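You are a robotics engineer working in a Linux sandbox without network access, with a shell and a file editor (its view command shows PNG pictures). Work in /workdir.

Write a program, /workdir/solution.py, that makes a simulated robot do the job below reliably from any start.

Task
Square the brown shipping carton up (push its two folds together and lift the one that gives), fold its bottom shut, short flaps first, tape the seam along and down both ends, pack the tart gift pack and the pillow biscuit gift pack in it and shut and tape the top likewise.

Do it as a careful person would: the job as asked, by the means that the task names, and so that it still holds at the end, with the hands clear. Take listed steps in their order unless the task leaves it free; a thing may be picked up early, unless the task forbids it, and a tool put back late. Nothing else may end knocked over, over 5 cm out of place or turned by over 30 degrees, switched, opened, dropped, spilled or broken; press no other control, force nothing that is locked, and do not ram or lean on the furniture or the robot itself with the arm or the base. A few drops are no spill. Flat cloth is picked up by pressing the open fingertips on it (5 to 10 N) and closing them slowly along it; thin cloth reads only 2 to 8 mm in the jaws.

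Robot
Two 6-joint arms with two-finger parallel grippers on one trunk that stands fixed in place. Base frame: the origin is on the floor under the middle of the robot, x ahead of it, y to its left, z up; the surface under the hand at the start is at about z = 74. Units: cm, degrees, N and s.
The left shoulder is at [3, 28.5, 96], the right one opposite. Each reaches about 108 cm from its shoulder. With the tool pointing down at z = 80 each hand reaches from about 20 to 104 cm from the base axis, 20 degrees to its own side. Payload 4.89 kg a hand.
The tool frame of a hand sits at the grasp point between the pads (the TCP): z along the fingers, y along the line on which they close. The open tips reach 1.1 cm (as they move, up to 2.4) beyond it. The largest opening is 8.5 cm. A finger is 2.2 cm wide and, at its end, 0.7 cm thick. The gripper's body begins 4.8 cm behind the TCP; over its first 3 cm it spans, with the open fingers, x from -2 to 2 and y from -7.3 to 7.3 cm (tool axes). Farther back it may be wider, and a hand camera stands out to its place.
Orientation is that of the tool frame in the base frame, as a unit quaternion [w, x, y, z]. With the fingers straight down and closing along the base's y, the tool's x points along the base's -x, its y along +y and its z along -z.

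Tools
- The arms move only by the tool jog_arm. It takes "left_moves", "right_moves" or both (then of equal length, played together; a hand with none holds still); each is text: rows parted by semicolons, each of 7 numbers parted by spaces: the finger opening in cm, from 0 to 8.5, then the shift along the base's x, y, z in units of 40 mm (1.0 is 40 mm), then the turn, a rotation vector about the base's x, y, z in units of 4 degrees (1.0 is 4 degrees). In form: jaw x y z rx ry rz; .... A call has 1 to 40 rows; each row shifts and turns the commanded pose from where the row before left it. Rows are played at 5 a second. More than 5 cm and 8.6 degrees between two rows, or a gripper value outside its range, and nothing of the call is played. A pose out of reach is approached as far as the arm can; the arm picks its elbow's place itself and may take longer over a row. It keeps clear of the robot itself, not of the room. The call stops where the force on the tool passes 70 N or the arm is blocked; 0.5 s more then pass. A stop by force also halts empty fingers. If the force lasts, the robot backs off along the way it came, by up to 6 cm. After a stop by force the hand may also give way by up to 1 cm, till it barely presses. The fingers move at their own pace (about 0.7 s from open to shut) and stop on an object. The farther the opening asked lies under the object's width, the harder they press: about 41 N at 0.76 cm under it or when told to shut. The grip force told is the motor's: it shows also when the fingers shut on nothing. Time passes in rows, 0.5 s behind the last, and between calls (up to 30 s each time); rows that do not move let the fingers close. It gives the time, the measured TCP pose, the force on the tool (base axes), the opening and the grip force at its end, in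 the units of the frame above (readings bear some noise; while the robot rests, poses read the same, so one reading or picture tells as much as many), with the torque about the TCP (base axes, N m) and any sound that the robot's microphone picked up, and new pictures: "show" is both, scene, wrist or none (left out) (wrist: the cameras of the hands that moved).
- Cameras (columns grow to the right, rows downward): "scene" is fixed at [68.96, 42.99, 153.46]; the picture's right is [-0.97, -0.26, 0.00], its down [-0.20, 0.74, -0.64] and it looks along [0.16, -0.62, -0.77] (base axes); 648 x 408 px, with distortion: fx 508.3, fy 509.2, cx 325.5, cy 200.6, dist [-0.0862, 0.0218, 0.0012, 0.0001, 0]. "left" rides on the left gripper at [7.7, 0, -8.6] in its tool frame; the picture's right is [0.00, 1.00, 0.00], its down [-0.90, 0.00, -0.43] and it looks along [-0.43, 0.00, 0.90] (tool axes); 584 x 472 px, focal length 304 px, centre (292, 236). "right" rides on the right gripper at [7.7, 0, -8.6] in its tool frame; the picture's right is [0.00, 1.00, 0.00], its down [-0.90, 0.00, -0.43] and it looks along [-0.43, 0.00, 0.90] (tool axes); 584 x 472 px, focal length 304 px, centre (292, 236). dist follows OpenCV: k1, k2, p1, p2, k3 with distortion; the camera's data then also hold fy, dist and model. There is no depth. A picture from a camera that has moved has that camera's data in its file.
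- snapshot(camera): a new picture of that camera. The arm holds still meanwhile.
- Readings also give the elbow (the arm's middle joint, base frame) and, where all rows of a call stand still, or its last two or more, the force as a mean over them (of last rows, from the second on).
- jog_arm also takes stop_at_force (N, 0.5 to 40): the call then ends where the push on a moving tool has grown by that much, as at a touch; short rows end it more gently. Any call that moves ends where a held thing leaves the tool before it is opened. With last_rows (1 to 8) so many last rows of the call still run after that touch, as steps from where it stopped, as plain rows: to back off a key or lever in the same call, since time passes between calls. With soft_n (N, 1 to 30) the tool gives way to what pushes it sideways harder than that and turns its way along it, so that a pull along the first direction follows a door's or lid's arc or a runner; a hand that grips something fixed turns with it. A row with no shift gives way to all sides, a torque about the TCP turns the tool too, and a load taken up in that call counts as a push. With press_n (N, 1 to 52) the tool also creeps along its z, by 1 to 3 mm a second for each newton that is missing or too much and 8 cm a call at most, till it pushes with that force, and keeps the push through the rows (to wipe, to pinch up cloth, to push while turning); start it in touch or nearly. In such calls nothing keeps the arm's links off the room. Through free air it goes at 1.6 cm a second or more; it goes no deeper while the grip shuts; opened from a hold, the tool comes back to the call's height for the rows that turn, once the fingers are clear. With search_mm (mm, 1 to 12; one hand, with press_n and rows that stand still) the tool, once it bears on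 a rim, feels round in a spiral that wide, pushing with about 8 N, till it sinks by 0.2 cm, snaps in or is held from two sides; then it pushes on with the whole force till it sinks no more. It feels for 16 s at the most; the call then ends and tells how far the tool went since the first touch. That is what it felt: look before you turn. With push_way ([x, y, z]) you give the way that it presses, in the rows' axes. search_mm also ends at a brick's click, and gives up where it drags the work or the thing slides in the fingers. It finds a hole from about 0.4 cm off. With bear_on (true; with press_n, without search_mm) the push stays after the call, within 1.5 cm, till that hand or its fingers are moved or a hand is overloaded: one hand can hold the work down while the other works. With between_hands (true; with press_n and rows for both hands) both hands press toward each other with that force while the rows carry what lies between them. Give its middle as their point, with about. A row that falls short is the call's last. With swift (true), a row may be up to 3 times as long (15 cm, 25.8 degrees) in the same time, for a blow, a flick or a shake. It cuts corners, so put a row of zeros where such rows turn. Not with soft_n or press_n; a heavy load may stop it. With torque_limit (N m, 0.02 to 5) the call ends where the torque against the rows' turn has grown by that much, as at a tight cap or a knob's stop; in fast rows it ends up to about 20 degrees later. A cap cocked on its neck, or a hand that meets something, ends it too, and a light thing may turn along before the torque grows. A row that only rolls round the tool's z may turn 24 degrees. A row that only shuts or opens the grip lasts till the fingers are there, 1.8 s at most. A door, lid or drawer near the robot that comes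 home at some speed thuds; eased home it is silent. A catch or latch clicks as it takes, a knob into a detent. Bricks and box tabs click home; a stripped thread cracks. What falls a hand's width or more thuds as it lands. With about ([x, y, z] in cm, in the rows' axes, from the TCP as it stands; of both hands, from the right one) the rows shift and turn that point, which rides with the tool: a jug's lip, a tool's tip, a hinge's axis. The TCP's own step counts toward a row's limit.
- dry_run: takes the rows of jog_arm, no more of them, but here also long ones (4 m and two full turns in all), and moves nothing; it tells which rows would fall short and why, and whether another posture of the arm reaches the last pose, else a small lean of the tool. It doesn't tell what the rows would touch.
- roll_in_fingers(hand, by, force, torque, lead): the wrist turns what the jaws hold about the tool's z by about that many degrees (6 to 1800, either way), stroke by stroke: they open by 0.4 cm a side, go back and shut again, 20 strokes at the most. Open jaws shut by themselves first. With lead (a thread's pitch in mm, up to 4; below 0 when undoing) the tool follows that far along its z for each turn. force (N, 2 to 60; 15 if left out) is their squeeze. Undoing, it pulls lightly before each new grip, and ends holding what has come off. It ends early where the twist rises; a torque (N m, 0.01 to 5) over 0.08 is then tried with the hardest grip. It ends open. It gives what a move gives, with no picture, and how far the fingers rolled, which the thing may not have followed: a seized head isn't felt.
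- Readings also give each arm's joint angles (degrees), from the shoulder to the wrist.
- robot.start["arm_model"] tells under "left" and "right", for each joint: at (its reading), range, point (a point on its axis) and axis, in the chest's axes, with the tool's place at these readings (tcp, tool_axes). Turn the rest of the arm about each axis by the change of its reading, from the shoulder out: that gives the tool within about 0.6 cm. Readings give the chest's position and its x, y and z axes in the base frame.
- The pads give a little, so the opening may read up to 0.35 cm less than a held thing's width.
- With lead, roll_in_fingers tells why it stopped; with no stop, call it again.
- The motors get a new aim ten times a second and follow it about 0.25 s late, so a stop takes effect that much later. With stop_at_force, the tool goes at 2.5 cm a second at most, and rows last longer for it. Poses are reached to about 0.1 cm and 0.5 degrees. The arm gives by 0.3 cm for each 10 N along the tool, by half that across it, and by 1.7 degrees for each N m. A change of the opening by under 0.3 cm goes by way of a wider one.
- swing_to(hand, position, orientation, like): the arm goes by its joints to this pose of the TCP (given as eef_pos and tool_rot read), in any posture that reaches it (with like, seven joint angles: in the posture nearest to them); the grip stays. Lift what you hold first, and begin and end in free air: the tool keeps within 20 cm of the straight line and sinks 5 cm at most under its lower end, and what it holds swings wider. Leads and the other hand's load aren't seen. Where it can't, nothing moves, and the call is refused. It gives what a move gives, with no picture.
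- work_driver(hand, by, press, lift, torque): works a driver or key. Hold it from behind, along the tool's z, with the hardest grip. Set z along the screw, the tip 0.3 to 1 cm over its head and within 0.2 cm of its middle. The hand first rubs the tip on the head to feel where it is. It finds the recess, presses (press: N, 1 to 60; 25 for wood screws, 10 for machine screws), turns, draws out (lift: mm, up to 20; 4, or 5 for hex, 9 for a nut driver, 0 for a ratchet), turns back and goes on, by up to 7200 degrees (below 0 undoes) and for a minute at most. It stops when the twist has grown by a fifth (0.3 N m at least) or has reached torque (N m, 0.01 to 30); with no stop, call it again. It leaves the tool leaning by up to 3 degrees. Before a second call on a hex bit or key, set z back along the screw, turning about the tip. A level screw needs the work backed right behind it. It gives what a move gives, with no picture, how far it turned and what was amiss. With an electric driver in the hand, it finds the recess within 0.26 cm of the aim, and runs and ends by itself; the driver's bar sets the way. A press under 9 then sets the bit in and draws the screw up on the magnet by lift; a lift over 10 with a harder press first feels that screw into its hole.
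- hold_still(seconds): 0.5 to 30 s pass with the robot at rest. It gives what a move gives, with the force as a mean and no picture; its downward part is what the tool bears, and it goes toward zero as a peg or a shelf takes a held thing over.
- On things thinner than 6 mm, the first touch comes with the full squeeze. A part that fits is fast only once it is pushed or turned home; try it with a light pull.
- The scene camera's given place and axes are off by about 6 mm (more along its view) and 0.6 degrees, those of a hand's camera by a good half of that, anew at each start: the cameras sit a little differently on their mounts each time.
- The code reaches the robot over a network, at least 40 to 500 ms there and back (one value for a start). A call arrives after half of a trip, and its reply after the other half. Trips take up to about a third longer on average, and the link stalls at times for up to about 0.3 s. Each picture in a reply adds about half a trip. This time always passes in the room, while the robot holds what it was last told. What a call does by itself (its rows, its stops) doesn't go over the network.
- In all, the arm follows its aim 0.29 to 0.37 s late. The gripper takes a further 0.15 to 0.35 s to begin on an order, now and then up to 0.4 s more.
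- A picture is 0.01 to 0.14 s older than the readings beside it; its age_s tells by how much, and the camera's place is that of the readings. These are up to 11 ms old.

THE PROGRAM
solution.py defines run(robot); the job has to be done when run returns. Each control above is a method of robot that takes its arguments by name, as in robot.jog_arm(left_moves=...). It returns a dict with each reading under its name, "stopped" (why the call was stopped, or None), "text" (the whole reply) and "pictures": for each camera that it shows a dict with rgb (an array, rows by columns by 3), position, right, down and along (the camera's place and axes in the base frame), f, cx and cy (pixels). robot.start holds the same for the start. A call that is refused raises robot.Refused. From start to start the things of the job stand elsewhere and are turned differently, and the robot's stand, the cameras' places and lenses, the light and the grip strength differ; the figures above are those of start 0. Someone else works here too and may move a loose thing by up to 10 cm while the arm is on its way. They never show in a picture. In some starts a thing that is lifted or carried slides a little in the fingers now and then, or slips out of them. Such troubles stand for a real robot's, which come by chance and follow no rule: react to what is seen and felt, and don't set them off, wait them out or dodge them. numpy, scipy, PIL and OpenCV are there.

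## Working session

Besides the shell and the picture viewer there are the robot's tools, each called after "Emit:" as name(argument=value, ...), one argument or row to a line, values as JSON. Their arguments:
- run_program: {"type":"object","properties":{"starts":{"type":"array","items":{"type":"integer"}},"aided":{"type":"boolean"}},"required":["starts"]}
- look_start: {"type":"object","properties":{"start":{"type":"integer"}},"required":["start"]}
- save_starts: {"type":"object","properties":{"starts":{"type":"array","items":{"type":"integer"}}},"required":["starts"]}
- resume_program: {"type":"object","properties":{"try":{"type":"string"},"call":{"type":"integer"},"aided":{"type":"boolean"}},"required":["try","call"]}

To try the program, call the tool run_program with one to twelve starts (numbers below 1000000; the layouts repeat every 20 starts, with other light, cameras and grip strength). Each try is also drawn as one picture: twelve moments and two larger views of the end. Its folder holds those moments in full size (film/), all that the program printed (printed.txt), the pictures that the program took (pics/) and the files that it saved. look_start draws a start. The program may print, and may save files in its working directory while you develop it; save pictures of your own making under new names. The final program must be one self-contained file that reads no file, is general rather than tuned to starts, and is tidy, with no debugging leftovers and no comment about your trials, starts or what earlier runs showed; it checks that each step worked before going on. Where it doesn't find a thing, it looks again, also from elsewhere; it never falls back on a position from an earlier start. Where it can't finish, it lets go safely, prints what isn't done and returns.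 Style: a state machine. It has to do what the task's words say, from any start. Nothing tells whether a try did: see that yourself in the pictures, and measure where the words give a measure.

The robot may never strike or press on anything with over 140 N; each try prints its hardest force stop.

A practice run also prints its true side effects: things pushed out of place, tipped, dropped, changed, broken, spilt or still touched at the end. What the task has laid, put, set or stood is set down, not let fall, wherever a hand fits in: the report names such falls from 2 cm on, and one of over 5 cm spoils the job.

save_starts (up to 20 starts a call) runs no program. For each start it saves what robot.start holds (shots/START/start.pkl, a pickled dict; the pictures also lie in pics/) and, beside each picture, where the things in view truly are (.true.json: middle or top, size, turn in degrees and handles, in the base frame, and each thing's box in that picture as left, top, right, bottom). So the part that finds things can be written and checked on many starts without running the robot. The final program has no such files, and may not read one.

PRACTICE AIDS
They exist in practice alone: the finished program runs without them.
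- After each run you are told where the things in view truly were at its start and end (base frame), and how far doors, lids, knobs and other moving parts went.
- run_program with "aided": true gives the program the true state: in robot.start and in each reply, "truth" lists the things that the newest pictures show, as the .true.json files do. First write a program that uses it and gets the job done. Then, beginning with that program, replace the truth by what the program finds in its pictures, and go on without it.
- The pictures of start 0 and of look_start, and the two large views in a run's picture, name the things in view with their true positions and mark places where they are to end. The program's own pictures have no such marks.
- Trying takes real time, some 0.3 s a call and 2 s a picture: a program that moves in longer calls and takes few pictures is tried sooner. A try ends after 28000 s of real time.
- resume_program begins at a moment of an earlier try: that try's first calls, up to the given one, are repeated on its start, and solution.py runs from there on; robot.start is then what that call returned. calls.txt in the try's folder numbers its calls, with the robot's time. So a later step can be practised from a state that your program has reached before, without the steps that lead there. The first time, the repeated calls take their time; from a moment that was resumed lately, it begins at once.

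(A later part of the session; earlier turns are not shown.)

```bash
cd /workdir && cat dev/src/45_roller.py && sed -n 1,330p dev/src/50_job.py
```

```text
# ---------------------------------------------------------------- guiding the tape gun

GUN_UPRIGHT = facing(-Y, -Z)
GUN_HEADING = -8
END = LONG / 2 + BOARD + ROLLER     # where the roller is on an end wall
FAR_TILT, NEAR_TILT = -30, 66       # the handle's tilt toward the robot at the two ends
WALL_PUSH, SEAM_PUSH = 5.6, 7.5     # N


def swung(gun, about):
    """The lying gun, turned a little about one of its points so that the arm that holds it clears the wall."""
    return gun @ shift(about) @ turn(Z, np.clip(GUN_HEADING - heading(gun), -10, 0)) @ shift(-about)


def taping_grip(gun):
    return swung(gun, GUN_GRIP[:3, 3]) @ GUN_GRIP


class Roller:
    """Rolls the held tape gun over the carton by feel.

    A spot is (x, z, tilt): the roller's place along the seam and above it, and the handle's tilt.
    """

    def __init__(self, rig, carton):
        self.rig = rig
        self.frame = carton.footing() @ shift(0, 0, LONG_HINGE + BOARD / 2)
        self.grip = GUN_GRIP
        self.off = np.zeros(3)      # by how much the faces were felt elsewhere than they were seen
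        self.weight = np.zeros(3)

    def hand(self, x, z, tilt):
        return self.frame @ shift(vec(x, 0, z) + self.off) @ turn(Y, -tilt) @ GUN_UPRIGHT @ self.grip

    def pressing(self, spot, push):
        """The hand aimed as far beyond a spot as the arm gives under a push."""
        pose = self.hand(*spot)
        force = self.frame[:3, :3] @ push
        lever = (pose @ inverse(self.grip))[:3, 3] - pose[:3, 3]
        return shift(0.03 * force + 3.6e-4 * np.cross(np.cross(lever, force), lever)) @ pose

    def hover(self, spots, **options):
        self.rig.follow({"right": [self.hand(*spot) for spot in spots]}, **options)

    def press(self, spots, push):
        """Rolls through spots; tells how much of the push is felt at the last."""
        rig = self.rig
        rig.follow({"right": [self.pressing(spot, push) for spot in spots]}, step=0.5, swing=3, rest=3)
        felt = (self.weight - rig.force("right")) @ self.frame[:3, :3]
        return felt @ unit(push)

    def roll(self, spots, push):
        """Rolls through spots and corrects the aim till the push is felt at the last."""
        way, force = unit(push), np.linalg.norm(push)
        give = np.linalg.norm(self.pressing(spots[-1], way)[:3, 3] - self.hand(*spots[-1])[:3, 3])
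        for _ in range(10):
            felt = self.press(spots, push)
            spots = spots[-1:]
            self.off += way * 0.7 * give * (force - felt)
            if felt > 0.8 * force:
                return
        raise Trouble("the roller does not meet the carton")

    def roll_off(self, spots, push):
        """Rolls on till the roller runs over an edge; gives the spot where it did."""
        for spot in spots:
            if self.press([spot], push) < 1.5:
                return spot
        raise Trouble("the carton's edge was not felt")

    def along_seam(self, *stops):
        for first, last in zip(stops, stops[1:]):
            self.roll([(x, ROLLER, np.interp(-x, [-9, 1, 9], [-10, 0, NEAR_TILT])) for x in steps(first, last, 0.5)],
                      -SEAM_PUSH * Z)


# ---------------------------------------------------------------- the job

PACKS = ("tart", "pillow")
SHUTTING = ("shutting and taping the bottom", "shutting and taping the top")
STEPS = ("squaring the carton up", SHUTTING[0], *("packing the %s pack" % name for name in PACKS), SHUTTING[1])
MOST_VISITS = {"survey": 2, "look": 40, "recover": 12, "find gun": 12, "give up": 2}
IMPOSSIBLE = 500
PACK_SLANT = 12         # the lean of the hand, away from its camera, with which a pack fits into the carton
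HOLD_AT, HOLD_LEAN, HOLD_JAW = -5.5, 26, 4.6    # the left hand on the long flaps: place along the seam, lean, opening


def viewpoint(target, toward, degrees, distance, aside=12):
    """The tool pose from which a hand's camera sees a point, some degrees aside of its own fingers."""
    orientation = lean(toward, degrees, toward)
    eye = vec(*target) - distance * place(orientation, [-sin(aside), 0, cos(aside)])
    return shift(eye) @ orientation @ shift(-7.7, 0, 8.6)


OVERVIEWS = (
    {"left": viewpoint((76, -2, TABLE), vec(-0.3, 1, 0), 20, 55), "right": viewpoint((76, -36, TABLE), -X, 15, 55)},
    {"left": viewpoint((70, 6, TABLE), vec(-1, 0.3, 0), 10, 58), "right": viewpoint((68, -34, TABLE), vec(-1, -0.5, 0), 8, 58)},
    {"left": viewpoint((88, -8, TABLE), vec(-1, 0.7, 0), 28, 55), "right": viewpoint((88, -30, TABLE), -X, 28, 55)},
)


class Job:
    """The state machine: each state is a method that does one step and names the next state."""

    def __init__(self, robot):
        self.rig = Rig(robot)
        self.eyes = Eyes(self.rig)
        self.table = None       # the table's near right corner
        self.leaflet = np.zeros((0, 3))     # points on the leaflet that stands on the table
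        self.gun = None
        self.gun_home = None
        self.roller = None
        self.carton = None
        self.packs = {}         # those that are still to be packed
        self.flaps_held = False     # the left hand is astride the seam
        self.gun_out = False        # the gun was taken and has not been seen in its place since
        self.taped = False          # a strip was laid and has not been looked at since
        self.held = None        # the pack on its way into the carton, in the left hand's frame
        self.taken_at = None    # where the hand was when it took what it carries
        self.end = 0            # the end of the carton that is being shut: 0 bottom, 1 top
        self.done = set()

    # ------------------------------------------------------------ looking

    def seek(self, name, sights, find, height=0.0, jaw=8.5):
        """Looks for a thing from the given viewpoints, then for a wider stretch of the table from others."""
        for count, goals in enumerate((sights, *OVERVIEWS)):
            self.rig.travel({hand: goals[hand] for hand in sights}, height=height, jaw=jaw)
            found = find(self.eyes.look(sights), 36 if count else 12)
            if found is not None:
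                return found
        raise Trouble("the %s was not found" % name)

    def survey(self):
        """Finds the table and the things on it."""
        eyes = self.eyes
        table = leaflet = gun = carton = None
        packs = dict.fromkeys(PACKS)
        for goals in OVERVIEWS:
            self.rig.travel(goals, height=108, jaw=8.5)
            views = eyes.look()
            table = eyes.table(views) if table is None else table
            if table is None:
                continue
            middle = table @ shift(26, 41, 0)
            leaflet = eyes.leaflet(views, table) if leaflet is None else leaflet
            gun = eyes.gun(views, middle @ shift(GUN_HEIGHT * Z - GUN_MIDDLE), 36) if gun is None else gun
            carton = carton or eyes.carton(views, lying(*middle[:2, 3], -90, 2), 0, 28)
            packs = {n: packs[n] or eyes.pack(views, Pack(n, middle @ shift(0, 0, PACK[2] / 2)), 40) for n in PACKS}
            if gun is not None and carton and all(packs.values()):
                self.table, self.gun, self.carton, self.packs = table[:2, 3], gun, carton, packs
                self.gun_home = swung(gun, GUN_MIDDLE)
                if leaflet is not None:
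                    self.leaflet = place(leaflet, LEAFLET_POINTS)
                return "look"
        raise Trouble("not all the things of the job were found")

    def look(self):
        """Sees what shape the carton has by now, and picks the step that follows from it."""
        self.find_carton()
        carton = self.carton
        bottom_up, flaps = carton.pose[2, 2], carton.flaps[self.end]
        if self.taped:
            return "check seam"
        if self.rig.holds["left"]:
            return "put pack"
        if self.end == 0 and carton.angle < 15:
            return "open" if np.all(np.abs(self.way_to_lay()) < [1.5, 0.9, 3]) else "lay out"
        if self.end == 0 and bottom_up < 0.7:
            return "stand"
        self.done.add("squaring the carton up")
        if self.end == 1 and bottom_up > -0.7:
            return "turn over"
        if self.end == 1 and self.packs:
            return "take pack" if flaps[2:].mean() < -12 else "spread"
        if flaps[2:].max() > 30:
            return "fold long" if self.at_work_place(1.5, 3) else "move over"
        if flaps[:2].min() > 50:
            return "fold long"
        return "fold short" if self.at_work_place(4.5, 36) else "align"

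    def find_carton(self):
        guess = self.carton
        tall = guess.angle > 15
        sights = {"left": viewpoint(guess.pose[:3, 3], vec(-0.3, 1, 0), 35 if tall else 25, 44),
                  "right": viewpoint(guess.pose[:3, 3], vec(-1, -0.9, 0), 30 if tall else 20, 44)}
        sights = {hand: sight for hand, sight in sights.items() if not self.rig.holds[hand]}
        self.carton = self.seek("carton", sights, lambda views, reach: self.eyes.carton(views, guess, self.end, reach),
                                height=guess.boards()[..., 2].max() + 6)

    def see_carton(self, guess):
        """Finds the carton from where the hands are."""
        self.carton = guess
        seen = self.eyes.carton(self.eyes.look(), guess, self.end, 4)
        if seen is None:
            raise Moved("the carton is not where it should be")
        self.carton = seen

    def glance(self, hands=HANDS):
        """Makes sure from close by that the carton is still where it was seen."""
        seen, fit = self.eyes.fit_carton(self.eyes.look(hands), self.carton)
        d, w = between(self.carton.pose, seen.pose)
        if fit.support < 0.45 or np.linalg.norm(d[:2]) > 1.2 or np.linalg.norm(w) > 6:
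            raise Moved("the carton is no longer where it was seen")

    def room(self, points, thing):
        """How near some points come to the carton, the leaflet or a pack other than thing."""
        shapes = [self.carton.boards()] + [pack.shape() for pack in self.packs.values() if pack is not thing]
        obstacles = np.vstack([edge_points(np.concatenate(shapes))[:, :, ::4].reshape(-1, 3), self.leaflet])
        return np.linalg.norm(points[:, None] - obstacles, axis=2).min()

    def awkwardness(self, hand, grip, thing):
        """A cost that grows as a grip nears the arm's stops, the wall or other things; IMPOSSIBLE where it meets them."""
        arm = self.rig.arms[hand]
        gap = self.room(place(grip, HAND_POINTS), thing)
        spare = arm.spare(shift(0, 0, 7) @ grip)
        wall = arm.rightmost(grip) - self.table[1]
        return (20 * max(0, 4.5 - gap) + 5 * max(0, 10 - spare) + 20 * max(0, 2 - wall)
                + IMPOSSIBLE * (min(gap - 2, spare, wall) < 0))

    # ------------------------------------------------------------ squaring the carton up

    def flat_frame(self):
        return level(*self.carton.pose[:2, 3], TABLE, heading(self.carton.pose))

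    def way_to_lay(self):
        """The shift and turn to where both folds of the flat carton are free, the one that gives to the right."""
        return vec(*(self.table + [6.4, 44.3] - self.carton.pose[:2, 3]), wrap(-90 - heading(self.carton.pose)))

    def lay_out(self):
        """Slides the flat carton toward its place under the fingertips."""
        rig = self.rig
        now, way = vec(*self.carton.pose[:2, 3], heading(self.carton.pose)), self.way_to_lay()
        way[2] = np.clip(way[2], -48, 48)
        spots = {h: place(turn(Z, -now[2] - way[2] / 2), [-1.5, 7.5 * SIDE[h], 0]) for h in HANDS}
        leans = {"left": lean(vec(-0.75, 0.66, 0), 30, -X), "right": lean(vec(-0.5, -1, 0), 5, -X)}

        def hands(at, depth):
            frame = level(at[0], at[1], TABLE, at[2])
            return {h: tip(place(frame, spots[h]) + depth[h] * Z, leans[h], 0) for h in HANDS}

        above = hands(now, {"left": 2.7, "right": 2.4})
        rig.travel(above, height=TABLE + 14, jaw=0)
        self.glance()
        for hand in HANDS:
            if not rig.touch(hand, shift(0, 0, -2.6) @ above[hand]):
                raise Trouble("the flat carton was not felt under the fingers")
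        zero = hands(now, dict.fromkeys(HANDS, 0))
        depth = {h: rig.aim[h][2, 3] - zero[h][2, 3] - 0.45 for h in HANDS}
        rig.go(**hands(now, depth), rest=2)
        rig.go(**each([hands(at, depth) for at in self.clear_slide(now, way)]), step=1.0, rest=2)
        rig.go(**raised(rig.aim, 6))
        self.carton = lying(*(now + way), self.carton.angle)
        return "look"

    def clear_slide(self, now, way):
        """The order of shifting and turning that keeps the flat carton farthest from the other things."""
        things = [(place(self.gun, [-10.2, 6.05, 0]), 5.8)] + [(place(self.gun, [x, 3.1, 0]), 1.7) for x in (-28, -22)]
        things += [(place(pack.pose, [x, 0, 0]), 2.8) for pack in self.packs.values() for x in (-4, 0, 4)]
        things += [(point, 2.0) for point in self.leaflet if point[2] < TABLE + 1]
        parts = steps(0, 1, 0.125)
        ways = [[now + way * t for t in steps(0, 1, 0.05)]]
        for order in itertools.permutations(np.diag(way)):
            ways.append([now + sum(order[:i]) + order[i] * t for i in range(3) for t in parts])

        def crowding(poses):
            worst = 0.0
            for x, y, yaw in poses:
                frame = inverse(level(x, y, 0, yaw))
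                for point, radius in things:
                    gap = np.linalg.norm(np.maximum(np.abs(place(frame, point)[:2]) - [17.2, 12.2], 0))
                    worst = max(worst, radius - gap)
            return round(worst, 1)

        return min(ways, key=crowding)

    def open(self):
        """Pushes the two folds together and lifts the right one till the walls stand square."""
        rig = self.rig
        flat = self.flat_frame()
        across, jaw, fold = flat[:3, 0], 5.0, (LONG + SHORT) / 2

        def left(x, degrees=0.0):
            point = place(flat, [x, 0, 0.15 + 2 * FINGER * sin(degrees)])
            return tip(point, lean(-across, degrees, -across), jaw, x=-FINGER)

        def right(x, z=0.84):
            return tip(place(flat, [x, 0, z]), lean(across, 18, across), jaw, x=-FINGER)

        beside = {"left": left(-fold - 1.1), "right": right(fold + 1.3)}
        rig.travel(raised(beside, 7), height=TABLE + 16, jaw=jaw)
        rig.go(**raised(beside, 3), step=1.5)
        self.glance()
        rig.go(**raised(beside, 1.5), step=1.5)
        if rig.move(**beside, step=0.4, stop_at_force=4):
            raise Trouble("a finger met something beside the folds")
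        rig.go(left=left(-fold), step=0.5)
        if not rig.touch("right", right(fold - 2), force=5, step=0.15):
            raise Trouble("the folds were not felt")
        met = (place(rig.aim["right"], [-FINGER, 0, tip_reach(jaw)]) - flat[:3, 3]) @ across
        if abs(met - fold) > 0.7:
            raise Trouble("the folds were not where they were seen")
        rig.move(left=left(-fold), right=[right(met - 0.5), right(met - 0.6, 2.4), right(met - 1.2, 2.5)],
                 step=0.3, rest=3)

        carry = vec(max(71.0, self.table[0] + 6.4), self.table[1] + 44.3, TABLE) - flat[:3, 3]

        def pinch(angle, carried):
            degrees = np.interp(angle, [45, 80], [0, 26])
            height = 0.15 + 2 * FINGER * sin(degrees)
            out = BOARD * sin(angle) if height < 0.6 else (BOARD - (height - BOARD) * cos(angle)) / sin(angle)
            squeeze = np.interp(angle, [8, 25, 45, 90], [1.1, 0.7, 0.4, 0.25])
            x = met - SHORT * (1 - cos(angle)) - squeeze * cos(angle / 2)
            z = BOARD + SHORT * sin(angle) - 0.8 * squeeze * sin(angle / 2)
            return {"left": shift(carry * carried) @ left(-fold - out, degrees), "right": shift(carry * carried) @ right(x, z)}

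        rig.move(**each([pinch(a, 0) for a in steps(9, 24, 3)]), rest=2)
        if rig.force("left") @ across < -30:
            raise Trouble("the folds did not give")
        rig.follow(each([pinch(a, 0) for a in steps(24, 45, 3)] + [pinch(45, t) for t in steps(0, 1, 0.1)]))
        rig.follow(each([pinch(a, 1) for a in steps(45, 90, 3)]), rest=20)
        rig.follow(each([pinch(a, 1) for a in steps(90, 45, 3)]))
        rig.move(left=shift(Z - 1.5 * across) @ rig.aim["left"], right=shift(2.5 * across) @ rig.aim["right"],
                 jaw=jaw + 0.6, step=0.5)
        self.carton = lying(*place(shift(carry) @ flat, [-SHORT / 2 * (1 - cos(45)), 0, 0])[:2], heading(flat), 45)
        return "look"

    @staticmethod
    def flap_grips(carton, bends=(22, 0)):
        """The hands on the two short bottom flaps, each bent by some degrees toward the left wall's side."""
        grips = {}
        for index, (hand, along, slant) in enumerate((("left", 1.0, 40), ("right", -2.0, 36))):
            wall = carton.wall(index) @ turn(Z, -90 * SIDE[hand])
            grips[hand] = (wall @ shift(0, along, SHORT_HINGE) @ turn(Y, -bends[index]) @ shift(0, 0, FLAP - 1.3)
                           @ facing(-Z * cos(slant) - Y * sin(slant), -Y))
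        return grips

    def stand(self):
        """Takes the tube by its short bottom flaps, creases it square and stands it bottom up."""
        rig, carton = self.rig, self.carton
        grips = self.flap_grips(carton)
        astride = {"left": shift(-1.8 * carton.wall(0)[:3, 1]) @ grips["left"], "right": grips["right"]}
        rig.travel({h: astride[h] @ shift(0, 0, -5.5) for h in HANDS}, height=TABLE + 22, jaw=4.6)
        self.glance()
        rig.go(**astride, step=1.5)
        rig.grip(["right"], 0)
        rig.go(left=grips["left"], step=0.6)
        rig.grip(["left"], 0)
        self.check_flap_grips()

        held = lying(carton.pose[0, 3], self.table[1] + 50.8, -90, 90).resting(2).pose
        self.carry([Carton(blend(carton.pose, held, t), carton.angle + (90 - carton.angle) * t).resting(2 * t ** 0.5)
                    for t in steps(0, 1, 0.1)])
        self.carry([Carton(held, a) for a in steps(90, 136, 5)], rest=35)
        self.carry([Carton(held, a) for a in steps(136, 90, 5)])

        stood = self.carton = Carton(self.near_place(-29)).resting()
        rig.go(**each([self.flap_grips(Carton(blend(held, stood.pose, t)).resting(2 - t), (22 + 8 * t, 25 * t))
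                       for t in steps(0, 1, 0.05)]))
        self.check_flap_grips()
        rig.go(**self.flap_grips(stood, (30, 25)), step=0.4)
        grips = self.flap_grips(stood, (15, 12))
        rig.go(**grips, rest=2)
        rig.grip(["right"], 4)
        rig.go(right=[grips["right"] @ shift(0, 0, -5), shift(0, -12, 8) @ grips["right"] @ shift(0, 0, -5)])
        rig.go(left=self.flap_grips(stood, (-6, 0))["left"], swing=4)
        rig.grip(["left"], 4)
        rig.go(left=rig.aim["left"] @ shift(0, 0, -8))
        return "look"

    def work_place(self, height=0.0):
        """Where the carton is taped: turned the more, the harder its far end is to reach with the gun."""
        beyond, y = max(0.0, self.table[0] - 56.6), self.table[1] + 51.3
        return level(66 + beyond, y + 0.1 * beyond, height, -27 - 1.1 * beyond + 0.4 * (y + 8))

    def near_place(self, yaw):
        """Where the carton is stood up and packed."""
        return level(max(66.0, self.table[0] + 6.4), self.table[1] + 51.3, 0, yaw)

    def carry(self, cartons, rest=0):
        self.rig.go(**each([self.flap_grips(c) for c in cartons]), rest=rest)
        self.check_flap_grips()

    def check_flap_grips(self):
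        if not all(0.15 < self.rig.width(h) < 0.9 for h in HANDS):
            raise Trouble("a short flap is not in the fingers")

    # ------------------------------------------------------------ shutting an end

    def at_work_place(self, distance, degrees):
        d, w = between(self.carton.footing(), self.work_place(self.carton.pose[2, 3]))
        return np.linalg.norm(d) < distance and abs(w[2]) < degrees

    def align(self):
        """Brings a standing carton to the work place."""
        self.draw_into_place()
        self.rig.grip(["left"], 4)
        self.rig.go(left=self.rig.aim["left"] @ shift(0, 0, -7), jaw=4.6)
        return "look"

    def draw_into_place(self):
        """The left hand pinches the left long flap and slides the carton to where the tape gun reaches both ends."""
        rig, carton = self.rig, self.carton
        frame = carton.footing()
        goal = self.work_place(frame[2, 3])
        index = max((2, 3), key=lambda i: carton.wall(i)[:3, 1] @ frame[:3, 1])
```

```bash
cd /workdir && sed -n 330,790p dev/src/50_job.py
```

```text
        index = max((2, 3), key=lambda i: carton.wall(i)[:3, 1] @ frame[:3, 1])

        def grip(at, bent):
            hinge = at @ shift(HOLD_AT, (SHORT + BOARD) / 2, LONG_HINGE)
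            return hinge @ turn(X, bent) @ tip((FLAP - 2.9) * Z, lean(-X, HOLD_LEAN, -X), 0, x=FINGER)

        first = grip(frame, carton.flaps[self.end, index])
        rig.travel({"left": first @ shift(0, 0, -5)}, height=frame[2, 3] + LONG_HINGE + FLAP + 5, jaw=HOLD_JAW)
        self.glance(["left"])
        rig.go(left=first, step=1.5)
        rig.grip(["left"], 0)
        if not 0.15 < rig.width("left") < 0.9:
            raise Trouble("the long flap is not in the fingers")
        aim = goal
        for _ in range(3):
            rig.go(left=[grip(blend(frame, aim, t), 0) for t in np.linspace(0, 1, 6)], step=1.0, swing=4, rest=2)
            guess = carton.posed(goal @ inverse(carton.footing()) @ carton.pose)
            guess.flaps[self.end, index] = 0
            self.see_carton(guess)
            if self.at_work_place(1.2, 2.5):
                return
            d, w = between(self.carton.footing(), goal)
            frame, aim = aim, shift(d * min(1, 2 / np.linalg.norm(d))) @ aim @ turn(Z, np.clip(w[2], -8, 8))

    def fold_short(self):
        """Folds both short flaps in, well beyond level, till they stay down."""
        rig = self.rig
        frame = self.carton.footing() @ shift(0, 0, SHORT_HINGE)

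        def hands(angle):
            poses = {}
            for hand, sign, degrees, camera in (("left", -1, 21, -X), ("right", 1, 4, X - 0.3 * Y)):
                point = vec(sign * (LONG / 2 - 5.3 * sin(angle) + BOARD * cos(angle)), sign * 1.2,
                            5.3 * cos(angle) + BOARD * sin(angle))
                edge = FINGER * np.clip((angle - 90 - degrees) / 10, -1, 1)
                poses[hand] = frame @ tip(point, turn(X, 8 * sign) @ lean(sign * X, degrees, camera), 0, x=edge)
            return poses

        deepest = (145, 138)[self.end]
        rig.travel(raised(hands(-22), 5), height=frame[2, 3] + FLAP + 6, jaw=0)
        self.glance()
        rig.go(**hands(-22))
        rig.go(**each([hands(a) for a in steps(-22, deepest, 6)]), rest=3)
        rig.wait(20)
        rig.go(**each([hands(a) for a in steps(deepest, 115, 8)]))
        rig.go(**raised(rig.aim, 14))
        self.carton.flaps[self.end, :2] = 85
        return "look"

    def fold_long(self):
        """Folds the long flaps down, one hand always holding; the left ends up astride the seam."""
        rig = self.rig
        pinched = self.carton.flaps[self.end, 2:].max() <= 30
        if pinched:
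            self.draw_into_place()
        frame = self.carton.footing() @ shift(0, 0, LONG_HINGE)

        def on_flap(sign, angle, radius, x):
            return vec(x, sign * ((SHORT + BOARD) / 2 - radius * sin(angle) + BOARD / 2 * cos(angle)),
                       radius * cos(angle) + BOARD / 2 * sin(angle))

        def left(angle):
            point = on_flap(1, angle, np.interp(angle, [20, 70], [5.8, 4.5]), HOLD_AT)
            return frame @ tip(point, lean(-X, HOLD_LEAN, -X), HOLD_JAW, x=FINGER, y=HOLD_JAW / 2)

        def right(angle):
            point = on_flap(-1, angle, np.interp(angle, [0, 55], [5.5, 4.0]), 1.5)
            return frame @ tip(point, lean(-Y, 35, -Y), 0, x=FINGER * np.clip((angle - 55) / 10, -1, 1))

        first = min(self.carton.flaps[self.end, 2:].min(), 50) - 14
        rig.travel({"right": right(first)}, height=frame[2, 3] + FLAP + 8, jaw=0)
        rig.follow({"right": [right(a) for a in steps(first, 101, 5)]}, rest=2)
        if pinched:
            first = 0
            rig.grip(["left"], HOLD_JAW)
        else:
            rig.travel({"left": left(first)}, height=frame[2, 3] + FLAP + 8, jaw=HOLD_JAW)
        rig.follow({"left": [left(a) for a in (first, *steps(first, 96, 5))]}, step=1.0, rest=3)
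        rig.follow({"right": [rig.aim["right"] @ shift(0, 0, -4), shift(0, -8, 12) @ rig.aim["right"]]}, rest=2)
        self.carton.flaps[self.end] = 90
        rig.travel({"right": viewpoint(self.carton.pose[:3, 3], vec(-0.3, -1, 0), 25, 40)}, jaw=8.5)
        self.see_carton(self.carton)
        if self.carton.flaps[self.end, 2:].min() < 60:
            raise Trouble("a long flap is not down")
        self.flaps_held = True
        return "find gun"

    # ------------------------------------------------------------ taping

    def find_gun(self):
        """Sees whether the gun lies ready to be taken, or back in its place after use."""
        sight = viewpoint(place(self.gun, GUN_MIDDLE), vec(-1, 0.6, 0), 12, 36)
        self.gun = self.seek("tape gun", {"right": sight}, lambda views, reach: self.eyes.gun(views, self.gun, reach),
                             height=self.rig.aim["right"][2, 3], jaw=7)
        astray = np.linalg.norm(place(self.gun, GUN_MIDDLE) - place(self.gun_home, GUN_MIDDLE))
        turned = abs(wrap(heading(self.gun) - heading(self.gun_home)))
        if self.flaps_held:
            ready = turned < 30 and self.awkwardness("right", taping_grip(self.gun), None) < IMPOSSIBLE
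            return "take gun" if ready else "straighten gun"
        self.gun_out = bool(astray > 3.5 or turned > 15)
        return "straighten gun" if self.gun_out else "look"

    def take_gun(self):
        rig = self.rig
        grip = taping_grip(self.gun)
        self.grip_handle(grip)
        self.gun_out, self.taken_at = True, grip
        rig.holds["right"] = "tape gun"
        self.roller = Roller(rig, self.carton)
        rig.go(right=[shift(0, 0, 1) @ grip, shift(3, 2, 5) @ grip], step=0.6, rest=2)
        return "aim roller" if rig.torque("right")[1] > 0.7 * GUN_TORQUE else "put gun back"

    def grip_handle(self, grip):
        rig = self.rig
        rig.travel({"right": shift(0, 0, 7) @ grip})
        seen = self.eyes.gun(self.eyes.look(["right"]), self.gun, 0)
        if seen is None or np.linalg.norm((seen - self.gun) @ GUN_GRIP[:, 3]) > 1.2:
            raise Moved("the tape gun is no longer where it was seen")
        rig.go(right=grip, step=0.5, stop_at_force=10)
        rig.grip(["right"], 0, rest=8)
        if not 1.8 < rig.width("right") < 3.1:
            raise Trouble("the tape gun's handle is not in the fingers")

    def straighten_gun(self):
        """Slides a gun that lies awkwardly back to its place, and turns it there."""
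        rig = self.rig
        back = shift(place(self.gun_home, GUN_MIDDLE) - place(self.gun, GUN_MIDDLE))
        swing = wrap(heading(self.gun_home) - heading(self.gun))
        way = [self.gun] + [back @ self.gun @ shift(GUN_MIDDLE) @ turn(Z, swing * t) @ shift(-GUN_MIDDLE)
                            for t in np.linspace(0, 1, 7)]

        def grips(flip, slant, tilt):
            grip = shift(GUN_GRIP[:3, 3] + 0.05 * abs(tilt) * Z) @ turn(X, tilt) @ turn(Y, slant) @ turn(Z, flip) @ facing(-Z, X)
            return [gun @ grip for gun in way]

        def cost(choice):
            poses = grips(*choice)
            rolls = [rig.arms["right"].solve(pose)[0][-1] for pose in poses]
            return (abs(choice[1]) + 2 * abs(choice[2]) + IMPOSSIBLE * (np.abs(np.diff(rolls)).max() > 180)
                    + max(self.awkwardness("right", pose, None) for pose in poses))

        choice = min(itertools.product((0, 180), (0, -25, 25), (0, -20, 20)), key=cost)
        if cost(choice) >= IMPOSSIBLE:
            raise Trouble("the tape gun lies out of reach")
        poses = grips(*choice)
        self.grip_handle(poses[0])
        rig.go(right=[shift(0, 0, 0.3) @ pose for pose in poses], step=1.0, swing=5, stop_at_force=20)
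        rig.grip(["right"], 5)
        rig.go(right=shift(0, 0, 10) @ rig.aim["right"], step=1.5)
        self.gun = self.gun_home
        return "find gun"

    def aim_roller(self):
        """Holds the roller over the seam, where the left camera sees how the gun sits in the fingers.

        A gun that has turned in them is put back, to be taken anew.
        """
        rig, roller = self.rig, self.roller
        rig.follow({"right": rig.way("right", roller.hand(6, 11, 0), 0)}, step=2.0, swing=6)
        for _ in range(3):
            rig.go(right=roller.hand(4, 3.2, 0), step=2.0, rest=4)
            guess = rig.pose("right") @ inverse(roller.grip)
            seen = self.eyes.held_gun(*self.eyes.look(["left"]), guess)
            if seen is None:
                break
            roller.grip = inverse(seen) @ rig.pose("right")
            if np.linalg.norm(between(GUN_GRIP, roller.grip)[1]) > 7:
                break
            if np.linalg.norm((seen - guess)[:3, 3]) < 0.8:
                return "tape far end"
        return "put gun back"

    def tape_far_end(self):
        """Starts the strip on the far wall and rolls it up over the edge."""
        rig, roller = self.rig, self.roller
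        roller.off[0] = 0.8
        roller.hover([(END + 0.6, 2.8, 0), (END + 0.8, -1, -10), (END + 0.3, -TAPE_END, FAR_TILT)], step=1.5, rest=4)
        roller.weight = rig.force("right")
        rig.heard = ""
        for z in (-TAPE_END, -3, -1.1):
            roller.roll([(END, z, FAR_TILT)], -WALL_PUSH * X)
        if "rip" not in rig.heard:
            raise Trouble("no tape was heard to come off the roll")
        edge = roller.roll_off([(END, z, FAR_TILT) for z in np.arange(-0.3, 4, 0.45)], -WALL_PUSH * X)
        roller.off[2] += edge[1] - 0.8
        roller.hover([(END - 0.6, 1.7, FAR_TILT + 8), (9.9, 1.9, -10)], step=0.5)
        roller.roll([(9.9, ROLLER, -10)], -SEAM_PUSH * Z)
        return "tape seam"

    def tape_seam(self):
        """Rolls the strip along the seam; once it holds the flaps, the left hand makes way."""
        rig, roller = self.rig, self.roller
        roller.along_seam(9.9, 7.5, 5, 2.5)
        aside = roller.frame @ tip(vec(-2, 6.15, 0), lean(Y - 0.25 * X, 35, Y - 0.25 * X), HOLD_JAW, x=FINGER)
        lifted = shift(0, 0, 2.5) @ rig.aim["left"]
        self.flaps_held = False
        rig.follow({"left": [lifted, shift(roller.frame[:3, :3] @ vec(-2, 7, 1)) @ lifted, shift(0, 0, 2) @ aside]})
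        rig.go(left=shift(0, 0, -0.55) @ aside, step=0.5, rest=2)
        roller.along_seam(2.5, -1, -4, -6.5, -9)
        return "tape near end"

    def tape_near_end(self):
        """Rolls the strip over the near edge and down the wall, and cuts it."""
        rig, roller = self.rig, self.roller
        edge = roller.roll_off([(x, ROLLER, NEAR_TILT) for x in np.arange(-10, -15, -0.5)], -SEAM_PUSH * Z)
        roller.off[0] += edge[0] + 11.45
        roller.hover([(-END - 0.6, 0.5, NEAR_TILT), (-END - 0.6, -1.6, NEAR_TILT)], step=0.5)
        for z in (-1.6, -3.2, -TAPE_END):
            roller.roll([(-END, z, NEAR_TILT)], WALL_PUSH * X)
        roller.hover([(-END - 0.4, -TAPE_END, 55), (-END - 0.4, -TAPE_END, 30)], swing=3)
        self.taped = True
        roller.hover([(-END - 4, -TAPE_END, 30), (-END - 9, -2, 30)], step=1.0)
        rig.go(left=shift(0, 0, 4) @ rig.aim["left"], jaw=6, step=1.0)
        rig.travel({"left": viewpoint(self.carton.pose[:3, 3], vec(-0.3, 1, 0), 35, 44)})
        return "put gun back"

    def put_gun_back(self):
        rig = self.rig
        self.gun = self.gun_home
        grip = self.gun @ GUN_GRIP
        if rig.aim["right"][2, 3] > TABLE + 14:
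            over_carton = self.roller.hand(6, 11, 0)
            rig.travel({"right": over_carton}, height=over_carton[2, 3] - 3)
        rig.follow({"right": rig.way("right", shift(0, 0, 8) @ grip, 0)}, step=2.0, swing=6)
        if not rig.touch("right", shift(0, 0, -2) @ grip):
            raise Trouble("the table was not felt under the tape gun")
        rig.holds["right"] = None
        if rig.aim["right"][2, 3] > grip[2, 3] + 1.2:       # only its nose is down; a loose grip lets it turn level
            rig.grip(["right"], rig.width("right") - 0.2)
            rig.touch("right", shift(0, 0, -2) @ grip, force=6)
        rig.grip(["right"], 7)
        rig.go(right=shift(0, 0, 10) @ rig.aim["right"], step=1.5)
        return "find gun"

    def check_seam(self):
        """Looks whether the tape lies along the whole seam and down both ends."""
        self.taped = False
        if abs(self.carton.pose[2, 2]) < 0.7 or self.carton.flaps[self.end, 2:].min() < 60:
            raise Trouble("the flaps did not stay shut")
        frame = self.carton.footing() @ shift(0, 0, 3)
        self.rig.travel({"left": viewpoint(place(frame, [-6, 0, 0]), frame[:3, :3] @ vec(-1, 0.45, 0), 30, 30),
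                         "right": viewpoint(place(frame, [LONG / 2, 0, 0]), frame[:3, :3] @ vec(1, -0.6, 0), 8, 24, aside=44)},
                        height=frame[2, 3] + 12)
        bare = [name for name, shown in self.eyes.tape_shown(self.eyes.look(), self.carton).items() if shown < 0.04]
        if bare:
            raise Trouble("no tape shows on the " + " and the ".join(bare))
        self.done.add(SHUTTING[self.end])
        self.carton.flaps[self.end] = 90
        if self.end == 1:
            return "finish"
        self.end = 1
        return "look"

    # ------------------------------------------------------------ turning over and packing

    def turn_over(self):
        """Rolls the carton over by a quarter."""
        return self.carry_clamped(self.near_place(-6) @ turn(Y, 90))

    def move_over(self):
        """Brings a carton whose long flaps are folded already back to the work place."""
        return self.carry_clamped(self.work_place())

    def carry_clamped(self, goal):
        """Clamps the long walls between the hands and carries the carton's level frame to a goal."""
        rig, carton = self.rig, self.carton
        axis = carton.pose[:3, 1] * np.sign(carton.pose[1, 1])
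        yaw = np.degrees(np.arctan2(-axis[0], axis[1]))
        bottom = carton.pose[:3, 2]
        start = level(*(carton.pose[:3, 3] + bottom * (1.0 if bottom[2] > 0.7 else -2.0)), yaw)
        inside = inverse(start) @ carton.pose

        def hands(frame, half):
            return {h: frame @ turn(Y, -57) @ tip(SIDE[h] * half * Y, lean(SIDE[h] * Y, degrees, SIDE[h] * Y), 6, x=-FINGER)
                    for h, degrees in zip(HANDS, (48, 30))}

        wall = SHORT / 2 + BOARD
        rig.travel(hands(start, wall + 2.5), height=carton.boards()[..., 2].max() + 5, jaw=6)
        self.glance()
        rig.go(**hands(start, wall + 0.8), step=1.0)
        if not rig.move(**hands(start, wall - 1.0), step=0.2, stop_at_force=4):
            raise Trouble("the carton was not felt between the hands")
        half = np.mean([SIDE[h] * place(inverse(start) @ rig.aim[h], [-FINGER, 0, tip_reach(6)])[1] for h in HANDS])
        rig.go(**hands(start, half - 0.45), rest=3)

        way = [carton.posed(blend(carton.pose, goal @ inside, t)).resting(min(1, 10 * t)) for t in steps(0, 1, 0.05)]
        rig.follow(each([hands(c.pose @ inverse(inside), half - 0.45) for c in way]), rest=2)
        self.carton = way[-1].resting()
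        last = self.carton.pose @ inverse(inside)
        rig.move(**hands(last, half - 0.45), step=0.3, rest=2)
        rig.move(**hands(last, wall + 2.5), jaw=6.6, step=0.5)
        return "look"

    def spread(self):
        """Bends the long top flaps outward, to let the hand and its camera in."""
        rig = self.rig
        frame = self.carton.footing() @ shift(0, 0, LONG_HINGE)

        def hands(angle):
            point = vec(0, SHORT / 2 + 5.6 * sin(angle), 5.6 * cos(angle))
            return {h: frame @ tip(point * [1, SIDE[h], 1], lean(SIDE[h] * Y, degrees, SIDE[h] * Y), 0, x=FINGER)
                    for h, degrees in zip(HANDS, (20, 10))}

        rig.travel(raised(hands(-16), 5), height=frame[2, 3] + FLAP + 6, jaw=0)
        self.glance()
        rig.go(**hands(-16))
        rig.go(**each([hands(a) for a in steps(-16, 55, 6)]), rest=10)
        rig.go(**each([hands(a) for a in steps(55, 10, 8)]))
        self.carton.flaps[1, 2:] = -27
        return "look"

    def pack_grip(self, pack, slants, tilts):
        """The cost, the pose and the slant of the left hand's least awkward grip on a pack."""
        def rated(flip, yaw, tilt, slant):
            grip = pack.pose @ turn(Z, flip + yaw) @ pack.grip(slant, tilt)
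            return abs(yaw) + tilt ** 2 / 10 + abs(slant - PACK_SLANT) / 5 + self.awkwardness("left", grip, pack), grip, slant

        return min(itertools.starmap(rated, itertools.product((0, 180), (0, -12, 12), tilts, slants)), key=lambda r: r[0])

    def lift_pack(self, pack, grip, slant):
        rig = self.rig
        rig.travel({"left": shift(0, 0, 7) @ grip}, height=TABLE + 20)
        seen = self.eyes.pack(self.eyes.look(["left"]), pack, 0)
        if seen is None or np.linalg.norm((seen.pose - pack.pose)[:3, 3]) > 0.8:
            self.packs[pack.name] = seen or pack
            raise Moved("the %s pack is no longer where it was seen" % pack.name)
        rig.go(left=grip, step=0.5, stop_at_force=8)
        rig.grip(["left"], pack.size[1] - 1.4, rest=8)
        if not -0.7 < rig.width("left") - pack.size[1] < 1.3:
            raise Trouble("the %s pack is not in the fingers" % pack.name)
        rig.holds["left"] = pack.name + " pack"
        self.held = Pack(pack.name, inverse(pack.grip(slant)), pack.size)
        self.taken_at = grip
        rig.go(left=shift(0, 0, 5) @ grip, step=0.6, rest=2)

    def take_pack(self):
        name, guess = next(iter(self.packs.items()))
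        toward = unit((self.rig.arms["left"].points[0] - guess.pose[:3, 3]) * [1, 1, 0])
        pack = self.packs[name] = self.seek(name + " pack", {"left": viewpoint(guess.pose[:3, 3], toward, 22, 32)},
                                            lambda views, reach: self.eyes.pack(views, guess, reach), height=TABLE + 24)
        cost, grip, slant = self.pack_grip(pack, [PACK_SLANT], (0, -10, 10))
        if cost > 25:
            return "bring pack"
        self.lift_pack(pack, grip, slant)
        return "put pack"

    def bring_pack(self):
        """Takes a pack that lies awkwardly in any way that it can, and sets it down where a square grip is easy."""
        pack = next(iter(self.packs.values()))
        cost, grip, slant = self.pack_grip(pack, (PACK_SLANT, -30, -10, 28, 42), (0, -10, 10, -20, 20))
        if cost >= IMPOSSIBLE:
            raise Trouble("the %s pack lies out of reach" % pack.name)

        def set_down(spot):
            return spot @ pack.grip(slant)

        def unease(spot):
            return (50 * max(0, 6 - self.room(place(spot, [-4 * X, 0 * X, 4 * X]), pack))
                    + self.awkwardness("left", set_down(spot), pack)
                    + min(self.awkwardness("left", spot @ turn(Z, flip) @ pack.grip(PACK_SLANT), pack) for flip in (0, 180))
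                    + np.linalg.norm(between(grip, set_down(spot))[1]) / 20)

        spot = min((level(*(self.table + [x, 74]), pack.pose[2, 3], yaw) for x in (18, 10, 26) for yaw in range(0, 360, 30)),
                   key=unease)
        self.lift_pack(pack, grip, slant)
        self.set_down("left", set_down(spot))
        self.packs[pack.name], self.held = Pack(pack.name, spot, pack.size), None
        return "take pack"

    def set_down(self, hand, pose):
        """Carries what a hand holds to a pose on the table, and lets go of it there."""
        rig = self.rig
        rig.follow({hand: rig.way(hand, shift(0, 0, 4) @ pose, TABLE + 24)}, step=2.0, swing=6)
        if not rig.touch(hand, shift(0, 0, -2) @ pose):
            raise Trouble("the table was not felt under the %s" % rig.holds[hand])
        rig.holds[hand] = None
        rig.grip([hand], 8.5)
        rig.go(**{hand: shift(0, 0, 8) @ rig.aim[hand]}, step=1.5)

    def put_pack(self):
        """Sets the held pack crosswise on the carton's floor: the first at the far end, the second beside it."""
        rig, held = self.rig, self.held
        offset, tilt = (5.0, 20) if len(self.packs) == len(PACKS) else (-2.4, 0)
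        frame = self.carton.footing()
        height = TABLE + 2 * BOARD + held.size[2] / 2 * cos(tilt) + held.size[1] / 2 * sin(tilt)
        laid = level(*place(frame, [offset, 0, 0])[:2], height, heading(frame)) @ turn(Y, -tilt) @ turn(Z, -90)
        above = rig.arms["left"].within_reach(shift(16 * Z - 0.6 * offset * frame[:3, 0]) @ laid @ inverse(held.pose))
        rig.follow({"left": rig.way("left", above, TABLE + 24)}, step=2.0, swing=6)
        self.glance(["right"])
        guess = Pack(held.name, rig.pose("left") @ held.pose, held.size)
        seen = self.eyes.held_pack(*self.eyes.look(["left"]), guess) or guess
        goal = laid @ inverse(seen.pose) @ rig.pose("left")
        rig.touch("left", [shift(0, 0, 11) @ goal, shift(0, 0, -1.5) @ goal], force=4, step=0.4)
        if rig.aim["left"][2, 3] > goal[2, 3] + 2.0:
            raise Trouble("the %s pack met something above the carton's floor" % held.name)
        rig.holds["left"] = None
        rig.grip(["left"], held.size[1] + 1.0)
        rig.go(left=[rig.aim["left"] @ shift(0, 0, -4), shift(0, 0, 3) @ above], step=1.0)
        return "check pack"

    def check_pack(self):
        """Looks into the carton for the pack that was carried last."""
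        name, self.held = self.held.name, None
        self.rig.travel({"left": viewpoint(self.carton.pose[:3, 3], vec(-0.6, 1, 0), 12, 32)}, height=TABLE + 26)
        if self.eyes.in_carton(self.eyes.look(["left"]), name, self.carton) < 4:
            raise Trouble("the %s pack does not show in the carton" % name)
        del self.packs[name]
        self.done.add("packing the %s pack" % name)
        return "look"

    # ------------------------------------------------------------ after a step has failed

    def recover(self):
        """Draws the hands back; what they carry is put in its place first."""
        rig = self.rig
        self.flaps_held = False
        if rig.holds["left"]:
            rig.move(left=shift(0, 0, max(0, TABLE + 24 - rig.aim["left"][2, 3])) @ rig.aim["left"], step=1.0)
            return "look"
        self.draw_back([hand for hand in HANDS if not rig.holds[hand]])
        if self.gun_out:
            return "put gun back" if rig.holds["right"] else "find gun"
        return "check pack" if self.held else "look" if self.carton else "survey"

    def draw_back(self, hands):
        rig = self.rig
        for hand in hands:
            rig.grip([hand], max(4.0, rig.width(hand) + 0.8))
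        for hand in hands:
            if rig.aim[hand][2, 3] < TABLE + 26:
                back = rig.aim[hand] @ shift(0, 0, -6)
                rig.move(**{hand: [back, shift(0, 0, 4) @ back]}, step=1.0)

    def give_up(self):
        """Sets down whatever the hands still carry and takes them clear."""
        for hand in HANDS:
            if self.rig.holds[hand]:
                self.set_down(hand, self.taken_at)
        self.draw_back(HANDS)
        return "finish"

    def finish(self):
        missing = [step for step in STEPS if step not in self.done] + ["putting the tape gun back"] * self.gun_out
        print("Not done: " + ", ".join(missing) if missing else "The carton is packed and taped shut.")


def run(robot):
    job = Job(robot)
    visits = collections.Counter()
    state = "survey"
    while state:
        visits[state, job.end] += 1
        if visits[state, job.end] > MOST_VISITS.get(state, 7):
            state = "finish" if visits["give up", job.end] > 1 else "give up"
            continue
        try:
            state = getattr(job, state.replace(" ", "_"))()
        except (Trouble, np.linalg.LinAlgError) as trouble:
            print("%s: %s" % (state, trouble))
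            state = state if state == "give up" else "recover"
```

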